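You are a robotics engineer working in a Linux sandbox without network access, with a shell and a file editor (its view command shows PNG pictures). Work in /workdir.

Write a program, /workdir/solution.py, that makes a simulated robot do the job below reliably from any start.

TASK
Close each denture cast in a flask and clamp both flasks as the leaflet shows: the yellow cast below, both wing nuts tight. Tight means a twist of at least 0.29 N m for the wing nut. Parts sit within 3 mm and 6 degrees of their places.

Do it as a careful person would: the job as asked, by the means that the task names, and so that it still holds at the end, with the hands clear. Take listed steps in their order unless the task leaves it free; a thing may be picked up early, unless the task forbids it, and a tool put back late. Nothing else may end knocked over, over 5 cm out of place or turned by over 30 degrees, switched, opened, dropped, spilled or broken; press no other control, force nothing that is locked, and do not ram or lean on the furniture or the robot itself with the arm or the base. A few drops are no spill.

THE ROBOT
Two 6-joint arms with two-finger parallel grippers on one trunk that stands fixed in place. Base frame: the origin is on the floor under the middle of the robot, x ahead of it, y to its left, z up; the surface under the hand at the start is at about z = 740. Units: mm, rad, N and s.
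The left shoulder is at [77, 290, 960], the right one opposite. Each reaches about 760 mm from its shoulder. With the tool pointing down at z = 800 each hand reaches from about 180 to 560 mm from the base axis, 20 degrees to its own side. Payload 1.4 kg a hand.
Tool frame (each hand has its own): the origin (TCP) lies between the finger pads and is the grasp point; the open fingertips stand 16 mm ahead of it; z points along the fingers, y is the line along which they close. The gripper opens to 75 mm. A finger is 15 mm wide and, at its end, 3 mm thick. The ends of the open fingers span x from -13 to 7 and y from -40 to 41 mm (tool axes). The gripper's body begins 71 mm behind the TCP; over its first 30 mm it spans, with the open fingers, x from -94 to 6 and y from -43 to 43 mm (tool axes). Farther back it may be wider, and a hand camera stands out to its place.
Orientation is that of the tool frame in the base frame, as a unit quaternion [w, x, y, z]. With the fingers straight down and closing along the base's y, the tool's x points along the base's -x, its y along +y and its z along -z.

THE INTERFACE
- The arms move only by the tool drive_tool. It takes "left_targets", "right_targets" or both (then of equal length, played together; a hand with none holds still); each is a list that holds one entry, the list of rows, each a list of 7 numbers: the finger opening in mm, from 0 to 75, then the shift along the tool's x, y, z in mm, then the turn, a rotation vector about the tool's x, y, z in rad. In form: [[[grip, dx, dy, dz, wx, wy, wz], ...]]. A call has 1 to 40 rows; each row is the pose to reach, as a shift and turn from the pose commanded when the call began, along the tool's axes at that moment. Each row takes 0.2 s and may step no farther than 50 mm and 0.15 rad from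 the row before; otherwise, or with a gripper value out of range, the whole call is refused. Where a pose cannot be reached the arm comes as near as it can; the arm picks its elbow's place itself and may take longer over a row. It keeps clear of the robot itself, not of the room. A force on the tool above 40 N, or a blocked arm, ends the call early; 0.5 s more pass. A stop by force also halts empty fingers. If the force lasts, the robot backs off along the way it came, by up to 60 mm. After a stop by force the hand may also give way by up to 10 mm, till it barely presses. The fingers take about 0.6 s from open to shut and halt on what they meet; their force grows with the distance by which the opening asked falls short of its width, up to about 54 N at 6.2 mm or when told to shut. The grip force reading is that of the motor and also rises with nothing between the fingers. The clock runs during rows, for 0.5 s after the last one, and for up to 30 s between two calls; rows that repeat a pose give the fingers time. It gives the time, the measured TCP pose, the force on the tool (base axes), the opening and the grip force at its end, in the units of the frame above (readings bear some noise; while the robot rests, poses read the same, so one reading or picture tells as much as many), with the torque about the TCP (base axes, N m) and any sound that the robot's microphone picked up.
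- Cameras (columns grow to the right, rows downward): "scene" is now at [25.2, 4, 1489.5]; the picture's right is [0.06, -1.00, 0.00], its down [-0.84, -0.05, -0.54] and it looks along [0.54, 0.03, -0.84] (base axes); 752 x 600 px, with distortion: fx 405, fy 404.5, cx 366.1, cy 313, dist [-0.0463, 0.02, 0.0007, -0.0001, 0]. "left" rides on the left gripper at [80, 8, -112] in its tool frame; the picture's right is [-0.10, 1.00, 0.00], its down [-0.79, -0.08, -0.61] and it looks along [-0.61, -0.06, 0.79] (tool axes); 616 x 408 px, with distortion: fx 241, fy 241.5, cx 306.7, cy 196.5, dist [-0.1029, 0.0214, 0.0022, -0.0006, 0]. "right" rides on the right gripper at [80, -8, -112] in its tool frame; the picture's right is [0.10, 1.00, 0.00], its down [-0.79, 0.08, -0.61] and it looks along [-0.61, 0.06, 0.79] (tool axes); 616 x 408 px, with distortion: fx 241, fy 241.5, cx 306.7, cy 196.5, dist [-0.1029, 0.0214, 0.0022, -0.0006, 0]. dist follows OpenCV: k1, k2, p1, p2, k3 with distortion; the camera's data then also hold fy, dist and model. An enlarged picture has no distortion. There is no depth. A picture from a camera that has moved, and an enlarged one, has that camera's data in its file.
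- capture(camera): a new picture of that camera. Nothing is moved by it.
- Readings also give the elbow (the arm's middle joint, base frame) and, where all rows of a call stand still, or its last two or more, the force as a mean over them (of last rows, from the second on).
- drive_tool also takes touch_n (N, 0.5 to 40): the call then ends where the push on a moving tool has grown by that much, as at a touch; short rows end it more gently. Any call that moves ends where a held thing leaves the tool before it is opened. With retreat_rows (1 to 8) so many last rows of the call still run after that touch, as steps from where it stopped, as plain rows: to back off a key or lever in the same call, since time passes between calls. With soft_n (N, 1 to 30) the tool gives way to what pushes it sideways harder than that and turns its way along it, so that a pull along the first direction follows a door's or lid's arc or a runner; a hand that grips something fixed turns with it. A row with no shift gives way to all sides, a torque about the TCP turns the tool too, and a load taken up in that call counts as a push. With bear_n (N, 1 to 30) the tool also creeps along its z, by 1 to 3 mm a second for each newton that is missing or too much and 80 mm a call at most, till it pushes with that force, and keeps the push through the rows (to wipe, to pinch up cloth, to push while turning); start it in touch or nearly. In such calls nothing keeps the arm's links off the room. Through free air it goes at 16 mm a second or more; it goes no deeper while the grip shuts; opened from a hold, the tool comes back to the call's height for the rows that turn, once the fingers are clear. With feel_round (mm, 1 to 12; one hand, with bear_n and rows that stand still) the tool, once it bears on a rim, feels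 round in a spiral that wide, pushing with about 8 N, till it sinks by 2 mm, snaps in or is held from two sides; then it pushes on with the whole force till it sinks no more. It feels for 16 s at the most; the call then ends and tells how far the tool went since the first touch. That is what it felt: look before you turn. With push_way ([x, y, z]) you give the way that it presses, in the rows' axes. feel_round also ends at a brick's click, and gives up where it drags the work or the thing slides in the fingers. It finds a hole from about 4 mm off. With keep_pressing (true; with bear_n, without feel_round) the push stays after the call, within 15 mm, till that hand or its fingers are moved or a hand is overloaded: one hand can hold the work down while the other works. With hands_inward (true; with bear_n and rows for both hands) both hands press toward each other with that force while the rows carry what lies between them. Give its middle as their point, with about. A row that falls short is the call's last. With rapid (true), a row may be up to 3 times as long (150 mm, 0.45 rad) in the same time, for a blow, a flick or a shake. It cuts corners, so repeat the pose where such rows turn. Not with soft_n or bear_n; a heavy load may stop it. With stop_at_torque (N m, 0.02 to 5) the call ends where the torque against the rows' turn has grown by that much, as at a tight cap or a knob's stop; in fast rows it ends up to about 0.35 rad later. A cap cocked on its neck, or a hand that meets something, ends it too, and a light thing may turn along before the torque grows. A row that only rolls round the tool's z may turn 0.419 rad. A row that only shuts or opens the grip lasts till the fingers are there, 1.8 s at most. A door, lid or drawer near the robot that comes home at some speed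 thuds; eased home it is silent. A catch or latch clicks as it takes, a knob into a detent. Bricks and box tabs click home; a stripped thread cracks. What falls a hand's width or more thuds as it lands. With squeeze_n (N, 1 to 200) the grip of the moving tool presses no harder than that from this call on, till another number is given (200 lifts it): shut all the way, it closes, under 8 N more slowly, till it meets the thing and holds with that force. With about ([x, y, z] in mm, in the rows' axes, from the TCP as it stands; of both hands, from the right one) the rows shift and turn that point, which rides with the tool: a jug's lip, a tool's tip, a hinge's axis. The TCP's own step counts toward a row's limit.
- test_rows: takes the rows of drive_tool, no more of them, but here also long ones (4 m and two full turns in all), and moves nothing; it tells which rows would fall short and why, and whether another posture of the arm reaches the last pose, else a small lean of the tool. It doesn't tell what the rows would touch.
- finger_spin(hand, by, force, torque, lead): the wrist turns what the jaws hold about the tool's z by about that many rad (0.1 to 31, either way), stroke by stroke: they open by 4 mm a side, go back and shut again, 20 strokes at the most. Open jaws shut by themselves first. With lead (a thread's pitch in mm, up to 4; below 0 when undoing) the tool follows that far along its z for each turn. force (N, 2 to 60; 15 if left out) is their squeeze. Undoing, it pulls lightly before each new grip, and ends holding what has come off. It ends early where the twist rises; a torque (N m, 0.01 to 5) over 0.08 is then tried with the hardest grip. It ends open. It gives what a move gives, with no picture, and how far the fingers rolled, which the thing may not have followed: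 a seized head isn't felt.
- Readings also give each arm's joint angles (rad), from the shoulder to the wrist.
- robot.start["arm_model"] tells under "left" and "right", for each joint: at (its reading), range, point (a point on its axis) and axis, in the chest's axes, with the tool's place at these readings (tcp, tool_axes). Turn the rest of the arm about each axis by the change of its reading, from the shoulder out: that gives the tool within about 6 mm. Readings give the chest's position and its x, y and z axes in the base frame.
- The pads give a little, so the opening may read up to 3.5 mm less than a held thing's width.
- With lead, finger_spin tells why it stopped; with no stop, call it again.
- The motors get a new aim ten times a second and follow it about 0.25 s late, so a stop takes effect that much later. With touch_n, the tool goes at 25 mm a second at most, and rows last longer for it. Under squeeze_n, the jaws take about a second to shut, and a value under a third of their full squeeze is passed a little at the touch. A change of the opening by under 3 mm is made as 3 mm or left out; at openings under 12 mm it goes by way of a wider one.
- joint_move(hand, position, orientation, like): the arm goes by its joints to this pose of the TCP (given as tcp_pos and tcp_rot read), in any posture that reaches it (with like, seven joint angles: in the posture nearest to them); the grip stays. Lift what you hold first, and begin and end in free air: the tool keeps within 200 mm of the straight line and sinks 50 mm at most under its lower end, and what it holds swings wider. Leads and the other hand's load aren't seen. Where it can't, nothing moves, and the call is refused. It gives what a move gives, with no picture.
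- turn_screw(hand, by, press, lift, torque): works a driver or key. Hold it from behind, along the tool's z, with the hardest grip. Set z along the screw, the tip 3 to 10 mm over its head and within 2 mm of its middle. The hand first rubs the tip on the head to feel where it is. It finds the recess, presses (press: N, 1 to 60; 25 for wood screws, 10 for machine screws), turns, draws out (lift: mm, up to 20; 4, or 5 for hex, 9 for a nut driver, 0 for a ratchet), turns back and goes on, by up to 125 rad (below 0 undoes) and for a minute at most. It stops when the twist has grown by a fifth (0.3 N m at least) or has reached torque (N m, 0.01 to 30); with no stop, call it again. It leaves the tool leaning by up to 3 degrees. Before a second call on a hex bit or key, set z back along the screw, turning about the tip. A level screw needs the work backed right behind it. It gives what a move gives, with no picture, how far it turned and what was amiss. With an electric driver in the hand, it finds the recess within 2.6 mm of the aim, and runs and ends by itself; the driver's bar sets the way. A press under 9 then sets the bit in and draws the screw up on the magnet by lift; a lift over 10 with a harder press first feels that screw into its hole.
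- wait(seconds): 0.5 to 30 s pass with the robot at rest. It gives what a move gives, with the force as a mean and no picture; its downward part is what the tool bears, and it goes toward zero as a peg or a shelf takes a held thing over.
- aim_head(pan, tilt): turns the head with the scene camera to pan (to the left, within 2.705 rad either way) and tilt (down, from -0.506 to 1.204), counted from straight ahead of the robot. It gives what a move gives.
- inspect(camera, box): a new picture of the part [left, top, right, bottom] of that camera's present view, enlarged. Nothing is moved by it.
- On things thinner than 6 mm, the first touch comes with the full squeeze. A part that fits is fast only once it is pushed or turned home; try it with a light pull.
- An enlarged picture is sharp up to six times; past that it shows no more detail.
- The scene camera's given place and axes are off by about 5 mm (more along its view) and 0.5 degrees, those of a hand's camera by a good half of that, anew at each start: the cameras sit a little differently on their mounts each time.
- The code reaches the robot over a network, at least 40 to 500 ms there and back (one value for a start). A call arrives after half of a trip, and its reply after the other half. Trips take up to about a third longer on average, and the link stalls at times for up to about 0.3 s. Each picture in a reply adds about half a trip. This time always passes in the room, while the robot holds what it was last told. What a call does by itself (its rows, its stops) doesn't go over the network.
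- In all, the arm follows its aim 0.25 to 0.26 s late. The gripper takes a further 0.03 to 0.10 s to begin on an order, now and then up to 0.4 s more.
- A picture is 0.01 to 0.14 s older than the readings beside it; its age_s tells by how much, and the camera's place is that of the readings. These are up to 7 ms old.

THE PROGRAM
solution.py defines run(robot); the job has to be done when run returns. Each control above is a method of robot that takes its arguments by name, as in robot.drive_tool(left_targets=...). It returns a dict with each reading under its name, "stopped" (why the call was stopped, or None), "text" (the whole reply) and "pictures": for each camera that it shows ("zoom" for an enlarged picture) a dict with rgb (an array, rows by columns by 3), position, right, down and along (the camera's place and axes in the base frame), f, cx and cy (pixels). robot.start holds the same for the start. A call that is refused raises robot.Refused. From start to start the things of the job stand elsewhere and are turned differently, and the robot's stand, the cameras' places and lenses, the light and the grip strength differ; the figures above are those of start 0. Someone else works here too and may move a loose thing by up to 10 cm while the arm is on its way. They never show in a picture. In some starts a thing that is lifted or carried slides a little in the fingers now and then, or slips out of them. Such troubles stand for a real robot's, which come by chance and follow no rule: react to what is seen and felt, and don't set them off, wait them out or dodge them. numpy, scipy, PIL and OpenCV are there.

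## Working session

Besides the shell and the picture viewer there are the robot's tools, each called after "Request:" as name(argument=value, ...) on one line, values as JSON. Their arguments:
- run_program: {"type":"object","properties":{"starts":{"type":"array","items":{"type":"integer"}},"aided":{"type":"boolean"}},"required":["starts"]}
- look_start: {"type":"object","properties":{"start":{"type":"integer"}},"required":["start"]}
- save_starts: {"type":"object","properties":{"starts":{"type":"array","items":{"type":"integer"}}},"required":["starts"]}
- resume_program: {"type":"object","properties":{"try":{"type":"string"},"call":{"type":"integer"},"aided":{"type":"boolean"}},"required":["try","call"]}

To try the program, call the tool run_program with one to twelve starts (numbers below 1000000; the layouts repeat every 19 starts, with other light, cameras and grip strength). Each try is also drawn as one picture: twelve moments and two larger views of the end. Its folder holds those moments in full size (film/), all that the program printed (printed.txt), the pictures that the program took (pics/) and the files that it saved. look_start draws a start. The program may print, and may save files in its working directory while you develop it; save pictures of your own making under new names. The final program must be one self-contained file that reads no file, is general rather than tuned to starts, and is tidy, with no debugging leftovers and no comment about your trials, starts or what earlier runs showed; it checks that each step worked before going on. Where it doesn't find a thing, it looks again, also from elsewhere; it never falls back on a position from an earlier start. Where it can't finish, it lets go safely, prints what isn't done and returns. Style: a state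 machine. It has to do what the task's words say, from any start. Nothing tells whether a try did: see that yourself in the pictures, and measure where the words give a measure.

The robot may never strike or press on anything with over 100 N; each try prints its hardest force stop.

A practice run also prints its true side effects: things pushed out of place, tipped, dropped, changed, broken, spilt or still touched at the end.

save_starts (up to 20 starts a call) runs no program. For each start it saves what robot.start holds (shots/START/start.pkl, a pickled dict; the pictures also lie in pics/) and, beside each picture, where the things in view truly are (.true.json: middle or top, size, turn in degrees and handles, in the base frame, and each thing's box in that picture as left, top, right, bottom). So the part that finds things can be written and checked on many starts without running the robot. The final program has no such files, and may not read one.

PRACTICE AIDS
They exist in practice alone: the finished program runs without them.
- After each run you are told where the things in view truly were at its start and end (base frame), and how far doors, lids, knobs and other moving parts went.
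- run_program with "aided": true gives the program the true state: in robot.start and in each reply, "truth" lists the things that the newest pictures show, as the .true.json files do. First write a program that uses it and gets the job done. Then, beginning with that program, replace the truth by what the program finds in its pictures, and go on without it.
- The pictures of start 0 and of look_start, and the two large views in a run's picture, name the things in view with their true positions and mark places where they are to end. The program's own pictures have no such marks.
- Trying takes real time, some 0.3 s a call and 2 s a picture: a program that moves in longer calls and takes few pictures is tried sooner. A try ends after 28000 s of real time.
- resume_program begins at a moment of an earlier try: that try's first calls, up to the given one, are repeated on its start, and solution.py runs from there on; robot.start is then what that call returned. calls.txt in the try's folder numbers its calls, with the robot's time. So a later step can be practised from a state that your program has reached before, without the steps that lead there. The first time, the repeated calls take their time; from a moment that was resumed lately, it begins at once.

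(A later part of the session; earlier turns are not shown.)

```bash
cd /workdir/dev; cat act.py
```

```text
from plan import *
# ---------------------------------------------------------------- what the hands do

SQUEEZE = {'yellow cast': 25, 'blue cast': 25, 'spring': 25}
# Twists beyond the wrist's friction, N m; the job asks for 0.29.
SNUG, NEARLY_TIGHT, TIGHT = 0.12, 0.42, 0.5
NUT_OPENING, NUT_GRIP_HEIGHT, THREAD_PITCH, YOKE_TOP = 62.0, 21.0, 1.5, 183.3
SHAKES = np.array([(3, 0, 0, 0, -0.02, 0), (-3, 0, 0, 0, 0.02, 0), (0, 3, 0, 0.02, 0, 0.01), (0, -3, 0, -0.02, 0, -0.01), [0] * 6])


def weighing(*spread):
    return np.sqrt(information(spread))


class Screw:
    """A nut on its post, the arm that turns it, and the twist that it last resisted with."""

    def __init__(self, arm, nut):
        self.arm, self.nut = arm, nut
        self.heading, self.twist, self.idle = heading_from(arm, arm.tool()), 0.0, []

    def grip(self, heading):
        """The tool's pose on the nut at a heading."""
        if self.arm.held:
            return self.nut.T @ pose(rot_z(heading - self.heading)) @ inv(self.arm.hold)
        return self.nut.T @ pose(rot_z(heading - self.wings()) @ DOWN, NUT_GRIP_HEIGHT * UP)

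    def wings(self):
        out = self.arm.outward(self.nut.T[:3, 3])
        return yaw_of(self.nut.T) - math.atan2(out[1], out[0])

    def start_over(self):
        """Sets the heading to the earliest one of a stroke that is in line with the wings."""
        self.heading = HALF_STROKE - (HALF_STROKE - self.wings()) % math.pi

    def advance(self, heading):
        angle = heading - self.heading
        self.nut.move(self.nut.T @ pose(rot_z(angle), (0, 0, THREAD_PITCH * angle / (2 * math.pi))))
        self.heading = heading

    def height(self):
        return self.nut.T[2, 3] - TABLE - YOKE_TOP

    def step(self, twist):
        """How far to turn before feeling the twist again."""
        if self.twist > 0.08:
            return rad(np.clip(50 * (twist - self.twist), 8, 20))
        return rad(100 if self.height() > 1.5 else 50)


class Hands:
    """The arms' skills.  Each raises Trouble if its check fails."""

    def __init__(self, robot):
        self.bench, self.drive = Bench(), Drive(robot)
        self.eyes, self.arms = Eyes(robot, self.bench), self.drive.arms

    def other(self, arm):
        return self.arms[arm is self.arms[0]]

    def travel(self, arm, goal, short=0.0):
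        """Goes round what is in the way to a posture or tool pose, or stops that far short of it."""
        goal = arm.nearest(goal) if goal.ndim == 2 else goal
        if leeway(goal) < -0.03:
            raise Trouble('a pose is out of reach')
        other = self.other(arm)
        cloud = np.vstack([self.bench.cloud(), hand_points(other, other.tool(), other.opening)])
        doubt = math.sqrt(np.trace(arm.camera(goal)[1][:3, :3]))
        stops = [arm.q, *way_to(arm, goal, self.bench, cloud, 15 + doubt)]
        end = arm.tool(goal)[:3, 3]
        while short and len(stops) > 1 and norm(arm.tool(stops[-1])[:3, 3] - end) < short:
            step = stops[-2] - stops[-1]
            stops[-1:] = [stops[-1] + 0.03 * unit(step)] if norm(step) > 0.03 else []
        legs = [swing(arm, a, b) for a, b in zip(stops, stops[1:])]
        if legs:
            self.drive.follow({arm: np.vstack([np.vstack([leg, leg[-1]]) for leg in legs])[:-1]})

    def park(self, *arms):
        for arm in arms:
            if norm(arm.q - PARKED[arm.side]) > 0.2:
                self.travel(arm, PARKED[arm.side])

    def slide(self, arm, T, stride=12.0, free=True):
        self.drive.follow({arm: straight(arm, T, stride)}, free)

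    def rise(self, arm, height):
        self.slide(arm, shift(z=height) @ arm.tool(), free=False)

    def settle(self, arm, T, weights, tries=3):
        for _ in range(tries):
            tool = arm.tool()
            step = correction(arm.q, arm.motion(tool[:3, 3]), gap(T, tool), weights)
            if not step.any():
                break
            self.drive.follow({arm: (arm.q + step)[None]})

    def let_go(self, arm, opening):
        """Opens the hand without strain in the arm; returns what it held."""
        part, arm.held, arm.load_sag = arm.held, None, np.zeros(6)
        part.move(arm.tool() @ arm.hold)
        self.drive.relax([arm])
        self.drive.grip([arm], min(opening, 75.0))
        return part

    def scout(self, spot):
        """Looks for lost parts round a spot on the table with a hand's camera."""
        move = vantage(self.arms, spot, self.bench.cloud())
        log('SCOUT', spot, move and (move.arm.name, move.goal[:3, 3]))  #DBG
        if move:
            self.park(self.other(move.arm))
            move.arm.grip = 75.0
            self.travel(move.arm, move.goal)
            self.eyes.look_around(move.arm)

    def approach(self, arm, part, grasp):
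        """Brings the open fingers round a part."""
        eyes = self.eyes
        clearance = part.cloud[:, 2].max() + 9 - apply(part.T @ grasp.T, (0, 0, 16))[2]
        self.slide(arm, raised(part.T @ grasp.T, clearance))
        if not eyes.look_at(arm, [part], around_hand(arm, part)):
            eyes.look_around(arm, part)
            raise Trouble(f'the {part.kind} is not where it was')
        self.settle(arm, raised(part.T @ grasp.T, clearance), weighing(1.5, 1.5, 5, 3, 3, 2))
        self.slide(arm, part.T @ grasp.T, 8)
        self.settle(arm, part.T @ grasp.T, weighing(1.2, 1.2, 1.2, 3, 3, 2), 3)
        miss = gap(inv(part.T @ grasp.T) @ arm.tool(), np.eye(4))
        log('at grasp', deg(miss))  #DBG
        if norm(miss[:3]) > 6:
            part.botched.append(grasp)
            self.rise(arm, 45)
            raise Trouble(f'the fingers did not get round the {part.kind}')
        return miss

    def take(self, move):
        arm, part, grasp = move.arm, move.part, move.grasp
        self.park(self.other(arm))
        arm.grip, planned = grasp.opening, part.T
        cloud = self.bench.cloud()
        above = [arm.joints(raised(part.T @ grasp.T, z)) for z in (75, 60, 45)]
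        self.travel(arm, next((q for q in above if leeway(q) > 0.02 and travel_room(arm, q, cloud) > 12),
                              raised(part.T @ grasp.T, 45)))
        self.eyes.look_around(arm, part)
        if part not in self.bench.loose or norm(gap(part.T, planned) * (1, 1, 1, 60, 60, 60)) > 12:
            raise Trouble(f'the {part.kind} has been moved')
        miss = self.approach(arm, part, grasp)
        self.drive.grip([arm], 0.0, SQUEEZE.get(part.kind, 200))
        log('gripped', part.kind, arm.opening, 'of', grasp.width, 'force', DBG['reply'][arm.name + '_finger_force'])  #DBG
        self.bench.loose.remove(part)
        arm.held, arm.hold = part, inv(grasp.closed @ nudged(np.eye(4), miss * (1, 0, 1, 0, 1, 0)))
        low = arm.tool()
        if -5 < arm.opening - grasp.width < 4:
            self.rise(arm, 28)
            if self.eyes.feel_out(arm, self.eyes.enlarged(arm.name, self.eyes.hand(arm), around_hand(arm, part))):
                return
            self.slide(arm, low, free=False)
        part.botched.append(grasp)
        self.put_back(arm, grasp.opening)
        raise Trouble(f'the {part.kind} is not well in the hand')

    def put_back(self, arm, opening):
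        """Lets go of a part that stands on something, and looks where it is."""
        part = self.let_go(arm, opening)
        lay_flat(part, 10)
        self.bench.loose.append(part)
        self.rise(arm, 45)
        self.eyes.look_around(arm, part)

    def set_down(self, move):
        arm = move.arm
        self.travel(arm, shift(z=28) @ move.goal @ inv(arm.hold))
        self.eyes.look_around(arm)
        self.settle(arm, shift(z=28) @ move.goal @ inv(arm.hold), weighing(3, 3, 8, 2, 2, 4), 2)
        self.slide(arm, shift(z=-4) @ move.goal @ inv(arm.hold), 8, free=False)
        move.part.botched, move.part.places = [], move.part.places + [move.goal]
        self.put_back(arm, move.grasp.opening)

    def sight(self, arm, target):
        """Finds the held part's pose against the clamp and what is on it."""
        part, eyes = arm.held, self.eyes
        corners = part.shape.hull.corners
        points = np.vstack([apply(arm.tool() @ arm.hold, corners), apply(target, block(-35, 35, -35, 35, -25, 0)),
                            apply(shift(z=-20) @ target, corners)])
        view = eyes.enlarged(arm.name, eyes.hand(arm), points)
        found = eyes.locate(arm, view, self.bench.stack)
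        shot('at', view, self.bench.bodies + view.camera.riders)  #DBG
        if not (eyes.feel_out(arm, view) and (part.kind in ('plate', 'yoke') and eyes.overlook(arm) or found)):
            raise Trouble(f'the {part.kind} or its seat does not show')
        return arm.tool() @ arm.hold

    def miss_of(self, part, T, target):
        """The step from a part's pose to the nearest pose that is as good as the target."""
        miss = gap(target, T)
        if part.kind in ('spring', 'nut'):
            miss = gap(target @ pose(rot_z(yaw_of(T) - yaw_of(target))), T)
        return miss

    def line_up(self, arm, entry, hover):
        """Steers the held part to where lowering the upper arm alone takes it to the entry."""
        part = arm.held
        tolerance = 0.8 if part.kind in ('bottom', 'yellow cast', 'blue cast') else 0.5
        weights = weighing(tolerance, tolerance, 2.5, *[2.5 if part.kind == 'spring' else 1.3] * 2,
                           60 * tolerance / part.shape.radius)
        for _ in range(8):
            T = self.sight(arm, entry)
            J = arm.motion(T[:3, 3])
            arc = J[:, 1] / J[2, 1]
            along_arc = np.eye(6) - np.outer(arc * (1, 1, 0, 1, 1, 1), np.eye(6)[2])
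            miss = self.miss_of(part, T, entry) + hover * arc
            step = correction(arm.q, J, miss, weights @ along_arc)
            log('line up', deg(along_arc @ miss), 'step', step * 1000)  #DBG
            if not step.any():
                break
            self.drive.follow({arm: (arm.q + step)[None]})

    def lower(self, arm, entry, seat):
        """Lowers the held part into its entry by the upper arm alone, and leans on it."""
        T = arm.tool() @ arm.hold
        per_mm = -np.eye(6)[1] / arm.motion(T[:3, 3])[2, 1]
        inside, depth = T[2, 3] - entry[2, 3] + 1.5, min(entry[2, 3] - seat[2, 3], 7)
        path = arm.q + np.outer((inside / 2, inside, inside + depth), per_mm)
        aims = np.where(per_mm != 0, arm.aims(path), arm.aim)
        pressed = aims[-1] + arm.strain(-2 * UP, T[:3, 3])
        self.drive.send({arm: [aims[0], aims[1], aims[1], aims[2], pressed, pressed]})

    def sink(self, arm, seat):
        """Takes the held part down the posts in short steps, and shakes it where it sticks."""
        sticking = 0
        while sticking < 3:
            T = arm.tool() @ arm.hold
            height = T[2, 3] - seat[2, 3]
            if height < 2.5:
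                return
            depth = min(height + 1, 6 if sticking else 18)
            shakes = np.repeat(SHAKES, 2, 0) if sticking else np.zeros((0, 6))
            poses = [levelled(T, T[2, 3] - share * depth) for share in eased(depth, 7)]
            poses += [nudged(poses[-1], shake) for shake in shakes] + poses[-1:]
            path = reached(arm, [T @ inv(arm.hold) for T in poses])
            aims = arm.aims(path) + arm.strain(-2 * UP, T[:3, 3])
            self.drive.send({arm: [*aims[:-1], aims[-2]]})
            sunk = T[2, 3] - (arm.tool() @ arm.hold)[2, 3]
            log('sink', float(height), float(sunk), deg(gap(arm.tool() @ arm.hold, seat)), arm.force)  #DBG
            sticking = sticking + 1 if sunk < depth / 2 else 0

    def put_on(self, move):
        """Seats the held part on the clamp."""
        arm, part, seat = move.arm, move.part, move.goal
        entry = shift(z=STEPS[len(self.bench.clamp.riders)][2]) @ seat
        self.travel(arm, shift(z=13) @ entry @ inv(arm.hold), 90)
        self.eyes.look_around(arm)
        self.travel(arm, shift(z=13) @ entry @ inv(arm.hold))
        for _ in range(4):
            self.line_up(arm, entry, 6)
            self.lower(arm, entry, seat)
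            if entry[2, 3] > seat[2, 3] + 8:
                self.sink(arm, seat)
            log('lowered', deg(self.miss_of(part, arm.tool() @ arm.hold, seat)), arm.force)  #DBG
            miss = self.miss_of(part, self.sight(arm, seat), seat)
            log('seen   ', deg(miss), truth_near(part.middle))  #DBG
            if near_seat(part, miss * (1, 1, 1, 0.7, 0.7, 1)):
                return
            self.lift_off(move)
        raise Trouble(f'the {part.kind} does not go on')

    def leave(self, move):
        """Lets go of the part on the clamp."""
        self.bench.loose.append(self.let_go(move.arm, move.grasp.width + RELEASE + 2))
        self.rise(move.arm, max(25, STEPS[len(self.bench.clamp.riders)][2] - 15))

    def check(self, move):
        """Looks whether a part that was let go over the clamp sits as it should; if not, it stays loose."""
        arm, part, seat, bench = move.arm, move.part, move.goal, self.bench
        for guess in (part.T, seat, part.T):
            part.move(guess)
            points = np.vstack([part.cloud, part.cloud - 25 * UP, part.T[:3, 3] + block(-40, 40, -40, 40, 0, 0)])
            view = self.eyes.look_at(arm, bench.stack, points)
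            if (view and self.eyes.fit_part(view, part, information(np.ones(6)), (1.2, 3, 7), 0.52, 0.38)
                    and (part.T[2, 3] > seat[2, 3] - 6 or part.kind in ('spring', 'nut'))):
                break
            self.rise(arm, 12)
        else:
            bench.loose.remove(part)
            raise Trouble(f'the {part.kind} does not show on the clamp')
        miss = self.miss_of(part, part.T, seat)
        log('SITS', part.kind, deg(miss), part.T[:3, 3], truth_near(part.middle))  #DBG
        if not near_seat(part, miss) or part.kind == 'nut':
            raise Trouble(f'the {part.kind} sits badly')
        part.move(levelled(part.T, seat[2, 3]))
        bench.loose.remove(part)
        bench.clamp.riders.append(part)

    def lift_off(self, move):
        """Raises the held part over what guides it, if it is on the clamp."""
        arm = move.arm
        offset = (arm.tool() @ arm.hold)[:3, 3] - move.goal[:3, 3]
        height = STEPS[len(self.bench.clamp.riders)][2] + 9 - offset[2]
        if norm(offset[:2]) < 30 and height > 0:
            self.rise(arm, height)

    def lower_away(self, arm):
        """Lowers what a hand still holds till it stands on something, and lets go."""
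        path = straight(arm, shift(z=TABLE - 3 - (arm.tool() @ arm.hold)[2, 3]) @ arm.tool())
        try:
            self.drive.follow({arm: path}, False, touch_n=10)
        except Stopped:
            pass
        self.let_go(arm, arm.opening + 16)

    def free(self, arm):
        """Opens a hand that carries nothing, and raises it if it is at work."""
        if arm.opening > arm.grip + 2 or arm.grip == 0:
            self.drive.relax([arm])
            self.drive.grip([arm], min(arm.opening + 16, 75.0))
        if travel_room(arm, arm.q, self.bench.cloud()) < 12:
            self.rise(arm, 30)

    def roll(self, screw, start, end, stride):
        """The path on which the hand turns about a nut."""
        return reached(screw.arm, [screw.grip(start + share * (end - start)) for share in eased(abs(end - start), stride)])

    def turn(self, screw, end, push=0.0):
        """Turns the gripped nut on to a heading; returns the twist that is read there."""
        arm, nut = screw.arm, screw.nut
        rapid = not push and screw.heading - end > rad(60)
        path = self.roll(screw, screw.heading, end, 0.3 if rapid else 0.11)
        aims = arm.aims(path) + [arm.strain(-push * UP, nut.T[:3, 3], q) for q in path]
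        try:
            self.drive.send({arm: [*aims, aims[-1], aims[-1]]}, rapid=rapid, stop_at_torque=0.9)
        except Stopped:
            end, screw.twist = heading_from(arm, arm.tool()), NEARLY_TIGHT
            raise
        finally:
            screw.advance(end)
        log('turn', round(math.degrees(end)), (arm.q - path[-1]) * 1000, arm.force, arm.torque * 100, arm.opening)  #DBG
        return arm.torque[2]

    def start_thread(self, move):
        """Gives the nut on the post's tip its first half turn, and tries it with a light pull."""
        arm, nut = move.arm, move.part
        nut.move(flat(*move.goal[:2, 3], yaw_of(nut.T), nut.T[2, 3]))
        screw = Screw(arm, nut)
        first = screw.heading
        for end in np.linspace(first, -HALF_STROKE, 4)[1:]:
            screw.idle.append(self.turn(screw, end, 5))
            if screw.idle[-1] > 0.4:
                self.turn(screw, first + 0.1)
                raise Trouble('the nut is cocked on its post')
        self.drive.relax([arm])
        low = arm.tool()[2, 3]
        self.rise(arm, 8)
        log('pull', arm.tool()[2, 3] - low, arm.force)  #DBG
        if arm.tool()[2, 3] > low + 2.5:
            raise Trouble('the thread has not taken')
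        threaded = nut.T
        self.let_go(arm, NUT_OPENING).move(threaded)
        self.bench.clamp.riders.append(nut)
        return screw

    def see_nut(self, screw):
        """Finds how a nut on its post stands and how far it has come down."""
        arm, nut = screw.arm, screw.nut
        points = np.vstack([around_hand(arm, nut), apply(nut.T, block(-35, 35, -35, 35, -25, 0))])
        view = self.eyes.look_at(arm, [body for body in self.bench.stack if body is not nut], points)
        expected = nut.T
        for turn in np.radians([0, 30, -30, 60, -60, 90]) if view else []:
            nut.move(expected @ pose(rot_z(turn)))
            if self.eyes.fit_part(view, nut, information((0.8, 0.8, 0.8, 0.5, 0.5, 7)), (1, 2), 0.5, 0.44):
                break
        else:
            nut.move(expected)
            raise Trouble('the nut does not show on its post')
        nut.move(levelled(nut.T, nut.T[2, 3]))
        log('nut', nut.T[:3, 3], math.degrees(yaw_of(nut.T)), truth_near(nut.middle))  #DBG

    def regrip(self, screw):
        """Takes a nut on its post between the wings, as early in the stroke as they allow."""
        arm = screw.arm
        arm.grip = NUT_OPENING
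        if norm(arm.tool()[:3, 3] - screw.grip(0)[:3, 3]) > 10:
            self.park(self.other(arm))
            screw.start_over()
            self.travel(arm, shift(z=32) @ screw.grip(screw.heading))
            self.eyes.look_around(arm)
            self.see_nut(screw)
            screw.start_over()
            self.settle(arm, shift(z=32) @ screw.grip(screw.heading), weighing(2, 2, 8, 4, 4, 6), 2)
            self.slide(arm, screw.grip(screw.heading), 8)
        for _ in range(4):
            screw.start_over()
            heading = heading_from(arm, arm.tool())
            if abs(heading - screw.heading) > rad(6):
                self.drive.follow({arm: self.roll(screw, heading, screw.heading, 0.3)}, False, rapid=True)
            self.see_nut(screw)
            if abs(wrap(screw.wings() - heading_from(arm, arm.tool()), math.pi)) < rad(9):
                break
        screw.heading = heading_from(arm, arm.tool())
        self.settle(arm, screw.grip(screw.heading), weighing(1.8, 1.8, 1.5, 3, 3, 5), 5)
        self.drive.grip([arm], 0.0)
        log('regrip', arm.opening, deg(gap(arm.tool(), screw.grip(screw.heading))))  #DBG
        if not 15 < arm.opening < 23:
            raise Trouble('the fingers did not close on the nut')

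    def wind(self, screw, twist):
        """Turns a nut on its post for one stroke, or till it resists with this twist."""
        self.regrip(screw)
        first = screw.heading  #DBG
        while screw.heading > -HALF_STROKE and screw.twist < twist:
            reading = self.turn(screw, max(screw.heading - screw.step(twist), -HALF_STROKE))
            screw.twist = max(reading - np.median(screw.idle), screw.twist - 0.15)
            if screw.height() > 3:
                screw.idle.append(reading)
        self.drive.relax([screw.arm])
        self.drive.grip([screw.arm], NUT_OPENING)
        log('wound', round(math.degrees(first - screw.heading)), 'twist', float(screw.twist), 'height', float(screw.height()))  #DBG

    def rake(self, rake):
        """Draws a part nearer."""
        arm, part = rake.arm, rake.part
        self.park(self.other(arm))
        arm.grip, planned = rake.opening, part.T
        self.travel(arm, shift(z=45) @ rake.start())
        self.eyes.look_around(arm, part)
        if part not in self.bench.loose or norm(gap(part.T, planned) * (1, 1, 1, 60, 60, 60)) > 20:
            raise Trouble(f'the {part.kind} has been moved')
        self.slide(arm, shift(z=20) @ rake.start())
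        self.settle(arm, shift(z=20) @ rake.start(), weighing(3, 3, 5, 4, 4, 4))
        self.slide(arm, rake.start(), 8)
        self.settle(arm, rake.start(), weighing(3, 3, 1.5, 4, 4, 4))
        self.slide(arm, shift(*-(rake.length + 8) * rake.way) @ rake.start(), free=False)
        self.slide(arm, shift(*10 * rake.way + 45 * UP) @ arm.tool(), free=False)
        part.move(shift(*-rake.length * rake.way) @ part.T)

    def pull(self, drag):
        """Pulls the clamp to where the hands reach its top."""
        clamp, drive = self.bench.clamp, self.drive
        for arm in self.arms:
            arm.grip = 50.0
            self.travel(arm, drag.grips(clamp.T)[arm] @ shift(z=-62))
            if not self.eyes.look_around(arm, clamp):
                raise Trouble('the clamp is not where it was')
        grips = drag.grips(clamp.T)
        try:
            drive.follow({arm: straight(arm, grips[arm]) for arm in self.arms})
            for arm in self.arms:
                self.settle(arm, grips[arm], weighing(3, 3, 4, 4, 4, 4))
            drive.grip(self.arms, 0.0)
            log('posts', [arm.opening for arm in self.arms])  #DBG
            if not all(5 < arm.opening < 13 for arm in self.arms):
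                raise Trouble('the hands did not get hold of the posts')
            self.haul(drag)
        finally:
            drive.relax(self.arms)
            drive.grip(self.arms, 50.0)
            drive.follow({arm: straight(arm, arm.tool() @ shift(z=-58), 20) for arm in self.arms}, False)

    def haul(self, drag):
        """Moves the gripped clamp to its goal, aiming beyond it by what the arms fall short."""
        clamp = self.bench.clamp
        start, aim = clamp.T, drag.goal
        for _ in range(3):
            step = gap(aim, start)
            poses = [nudged(start, share * step) for share in eased(norm(step[:3]) + 70 * abs(step[5]), 10)]
            try:
                self.drive.follow({arm: reached(arm, [drag.grips(T)[arm] for T in poses]) for arm in self.arms}, False)
            finally:
                low, high = (apply(arm.tool(), (0, 0, -POST_GRIP_DEPTH)) for arm in sorted(self.arms, key=drag.posts.get))
                clamp.move(flat(*(low + high)[:2] / 2, math.atan2(*(high - low)[1::-1])))
            miss = gap(drag.goal, clamp.T)
            log('dragged', deg(miss), [arm.force for arm in self.arms])  #DBG
            if norm(miss[:2]) < 6 and abs(miss[5]) < rad(5):
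                break
            start, aim = aim, nudged(aim, miss)


def near_seat(part, miss):
    if part.kind == 'spring':
        return norm(miss[:2]) < 5 and abs(miss[2]) < 7
    return norm(miss[:2]) < 2.6 and abs(miss[2]) < 2.6 and norm(miss[3:]) < rad(4)


def around_hand(arm, part):
    """Points that frame a part and the fingertips."""
    return np.vstack([part.cloud[::5], apply(arm.tool(), block(-22, 22, -25, 25, 5, 25))])
```

```bash
cd /workdir/dev; cat job.py
```

```text
from act import *
# ---------------------------------------------------------------- the job

MOST_STATES, MOST_TROUBLES = 400, 30


class Job:
    """The state machine: each state does its work and returns the next state, or None at the end."""

    def __init__(self, robot):
        self.hands = Hands(robot)
        self.bench, self.eyes, self.arms = self.hands.bench, self.hands.eyes, self.hands.arms
        self.move, self.drag, self.screws, self.spots = None, None, [], []
        self.troubles, self.pulls, self.attempts, self.looks = 0, 0, 0, 0

    def run(self):
        state = self.begin
        state = resumed(self) or state  #DBG
        for count in itertools.count():
            if checkpoint(self, state): return  #DBG
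            try:
                state = state()
            except Exception as trouble:
                print(f'{state.__name__}: {trouble}')
                log('TROUBLE', repr(trouble)); blame(trouble)  #DBG
                self.troubles += 1
                state = None if state == self.finish else self.finish if state == self.give_up else self.recover
            if not state:
                return self.report()
            if (self.troubles > MOST_TROUBLES or count > MOST_STATES) and state != self.finish:
                state = self.give_up

    def begin(self):
        doubtful = [arm for arm in self.arms if not self.eyes.calibrate(arm)]
        self.hands.drive.follow({arm: swing(arm, arm.q, PARKED[arm.side]) for arm in self.arms})
        for arm in doubtful:
            if not self.eyes.calibrate(arm):
                print(f'the {arm.name} camera does not show its fingers well')
        return self.survey

    def survey(self):
        self.hands.park(*self.arms)
        for turn in (0, -0.3, 0.3):
            self.spots = self.eyes.survey(turn)
            if not self.bench.missing():
                return self.choose
        if self.bench.clamp:
            self.spots += [self.bench.clamp.T[:2, 3] + (110, y) for y in (50, -50)]
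        return self.scout

    def scout(self):
        if not (self.spots and self.bench.missing()):
            return self.choose
        self.hands.scout(self.spots.pop(0))
        return self.scout

    def choose(self):
        bench = self.bench
        if not bench.clamp:
            return self.look_again('clamp')
        if self.slack():
            return self.wind
        if len(bench.clamp.riders) == len(STEPS):
            return self.finish
        log('clamp', bench.clamp.T[:2, 3], math.degrees(yaw_of(bench.clamp.T)), 'reach', post_reach(bench.clamp.T))  #DBG
        kind, self.attempts = STEPS[len(bench.clamp.riders)][0], 0
        far = not bench.clamp.riders and self.pulls < 3 and post_reach(bench.clamp.T) > 398 + 8 * self.pulls
        self.drag = far and plan_drag(bench, self.arms)
        self.move = self.drag and clearing_move(bench, self.arms, self.drag)
        if self.drag and not self.move:
            return self.pull
        self.move = self.move or next_move(bench, self.arms)
        m = self.move  #DBG
        log('MOVE', m and (m.part.kind, m.arm.name, round(m.cost, 1), 'p', round(math.degrees(m.grasp.pitch)), m.part.T[:2, 3].round(), m.to_seat or m.goal[:2, 3].round()))  #DBG
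        if self.move:
            return self.take
        rakes = (plan_rake(bench, self.arms, part) for part in bench.loose if part.kind == kind and lay_flat(part, 3))
        self.move = next(filter(None, rakes), None)
        log('RAKE', self.move and (self.move.way, self.move.pitch, self.move.length))  #DBG
        return self.rake if self.move else self.look_again(kind)

    def look_again(self, kind):
        """Forgets the parts of a kind that can't be taken, and has them looked for anew, from close by if they were known."""
        print(f'no {kind} is within reach')
        self.looks += 1
        if self.looks > 4:
            return self.give_up
        self.hands.park(*self.arms)
        self.spots = [part.middle[:2] for part in self.bench.loose if part.kind == kind]
        self.bench.loose = [part for part in self.bench.loose if part.kind != kind]
        return self.scout if self.spots and self.looks % 2 else self.survey

    def rake(self):
        self.hands.rake(self.move)
        return self.survey

    def pull(self):
        self.hands.pull(self.drag)
        self.pulls += 1
        return self.survey

    def take(self):
        self.hands.take(self.move)
        self.looks = 0
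        return self.put_on if self.move.to_seat else self.set_down

    def set_down(self):
        self.hands.set_down(self.move)
        return self.survey if self.bench.missing() else self.choose

    def put_on(self):
        self.hands.put_on(self.move)
        return self.thread if self.move.part.kind == 'nut' else self.leave

    def leave(self):
        self.hands.leave(self.move)
        return self.check

    def check(self):
        self.hands.check(self.move)
        return self.choose

    def thread(self):
        self.screws.insert(0, self.hands.start_thread(self.move))
        return self.wind

    def wanted_twist(self):
        return TIGHT if len(self.screws) == len(POSTS) else SNUG

    def slack(self):
        return [screw for screw in self.screws if screw.twist < self.wanted_twist()]

    def wind(self):
        """One stroke.  The nut that was tightened last may have eased the other, so that is tried once more."""
        screw = self.slack()[0]
        self.hands.wind(screw, self.wanted_twist())
        if screw in self.slack():
            return self.wind
        if screw is not self.screws[0]:
            self.screws[0].twist = NEARLY_TIGHT
        self.hands.rise(screw.arm, 32)
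        return self.choose

    def recover(self):
        hands, move = self.hands, self.move
        for arm in self.arms:
            if not arm.held:
                hands.free(arm)
            elif arm.opening < max(move.grasp.width - 12, 1.5):
                print(f'the {arm.held.kind} has slipped out of the hand')
                part = hands.let_go(arm, move.grasp.opening)
                if move.to_seat and norm(part.T[:2, 3] - move.goal[:2, 3]) < 30:
                    self.bench.loose.append(part)
                    hands.rise(arm, 20)
                    return self.check
                arm.grip = 75.0
                hands.rise(arm, 45)
                self.eyes.look_around(arm)
            else:
                self.attempts += 1
                if move.to_seat:
                    hands.lift_off(move)
                return self.put_on if move.to_seat and self.attempts < 3 else self.put_aside
        return self.survey

    def put_aside(self):
        move, bench = self.move, self.bench
        for self.move in relay(bench, move.part, [move], [], bench.cloud(), around(bench.clamp, 45)):
            self.hands.set_down(self.move)
            move.part.botched.append(move.grasp)
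            return self.survey
        raise Trouble(f'no free place for the {move.part.kind}')

    def give_up(self):
        for arm in self.arms:
            if arm.held:
                if self.move.to_seat:
                    self.hands.lift_off(self.move)
                self.put_aside()
        return self.finish

    def finish(self):
        for arm in self.arms:
            if arm.held:
                self.hands.lower_away(arm)
            self.hands.free(arm)
        self.hands.park(*self.arms)

    def report(self):
        left = [f'the {kind} is not on' for kind, _, _ in STEPS[len(self.bench.stack[1:]):]]
        left += ['a wing nut is not tight' for screw in self.screws if screw.twist < NEARLY_TIGHT or screw.height() > 3]
        print('Not done: ' + '; '.join(left) if left else 'Both flasks are clamped and both wing nuts are tight.')


def run(robot):
    robot = Proxy(robot)  #DBG
    if config().get('resume'):  #DBG
        job = Job.__new__(Job); job.eyes = Eyes.__new__(Eyes); job.eyes.robot = robot  #DBG
        return job.run()  #DBG
    Job(robot).run()


class Proxy:  #DBG
    def __init__(s, r): s.r = r; s.start = r.start; s.Refused = r.Refused; s.config = config()  #DBG
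    def __getattr__(s, n):  #DBG
        def call(**k):  #DBG
            overtime()  #DBG
            r = getattr(s.r, n)(**k); DBG['calls'] = DBG.get('calls', 0) + 1  #DBG
            t = r.get('truth'); DBG['time'] = r.get('time', DBG.get('time'))  #DBG
            if t is not None: DBG['truth'] = t['things'] if isinstance(t, dict) else t  #DBG
            if r.get('stopped'): log('STOPPED', r['stopped'], r.get('left_tcp_pos'), r.get('right_tcp_pos'))  #DBG
            odd = [l for l in r.get('text', '').split('\n') if l and 'joints allow' not in l and not l.startswith(('time', 'left_', 'right_', 'chest', 'head pan'))]  #DBG
            if odd and n == 'drive_tool': log('TEXT', str(odd)[:200])  #DBG
            return r  #DBG
        return call  #DBG
def blame(t):  #DBG
    import traceback  #DBG
    if not isinstance(t, (Trouble, Stopped)): log('BUG', traceback.format_exc())  #DBG
def overtime():  #DBG
    import time  #DBG
    if time.time() - DBG.setdefault('t0', time.time()) > config().get('cap', 3000): log('OVERTIME'); raise SystemExit('overtime')  #DBG
def config():  #DBG
    return DBG.setdefault('config', CONFIG)  #DBG
def pickler():  #DBG
    import pickle  #DBG
    class P(pickle.Pickler):  #DBG
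        def persistent_id(s, o):  #DBG
            if isinstance(o, Proxy): return ('robot', 0)  #DBG
            if isinstance(o, type) and globals().get(o.__name__) is o and o.__module__ == Job.__module__: return ('class', o.__name__)  #DBG
            if isinstance(o, Shape): return ('shape', [k for k in SHAPES if SHAPES[k] is o][0])  #DBG
    return P  #DBG
def checkpoint(job, state):  #DBG
    log('STATE', state.__name__, 'robot time', DBG.get('time'))  #DBG
    with open(f'ck{DBG.get("calls", 0)}_{state.__name__}.pkl', 'wb') as f:  #DBG
        free = job.bench.free  #DBG
        job.bench.free = free if free is None else np.minimum(free, 255).astype(np.uint8)  #DBG
        for lens in job.eyes.lenses.values(): lens['rgb'] = np.zeros(lens['rgb'].shape[:2] + (0,))  #DBG
        pickler()(f).dump((job.__dict__, state.__name__, DBG.get('calls', 0)))  #DBG
    return config().get('until') and config()['until'](job, state.__name__)  #DBG
def resumed(job):  #DBG
    import pickle  #DBG
    if not config().get('resume'): return None  #DBG
    robot = job.eyes.robot  #DBG
    class U(pickle.Unpickler):  #DBG
        def persistent_load(s, p): return robot if p[0] == 'robot' else globals()[p[1]] if p[0] == 'class' else SHAPES[p[1]]  #DBG
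    d, name, DBG['calls'] = U(open(config()['resume'], 'rb')).load()  #DBG
    job.__dict__.update(d); job.troubles = 0; Body.botched = []; Body.places = []; Arm.adrift = False; [job.__dict__.setdefault(k, v) for k, v in dict(screws=[], attempts=0, looks=0, spots=[]).items()]; config().get('fix', lambda j: 0)(job)  #DBG
    return getattr(job, config().get('state', name))  #DBG
```

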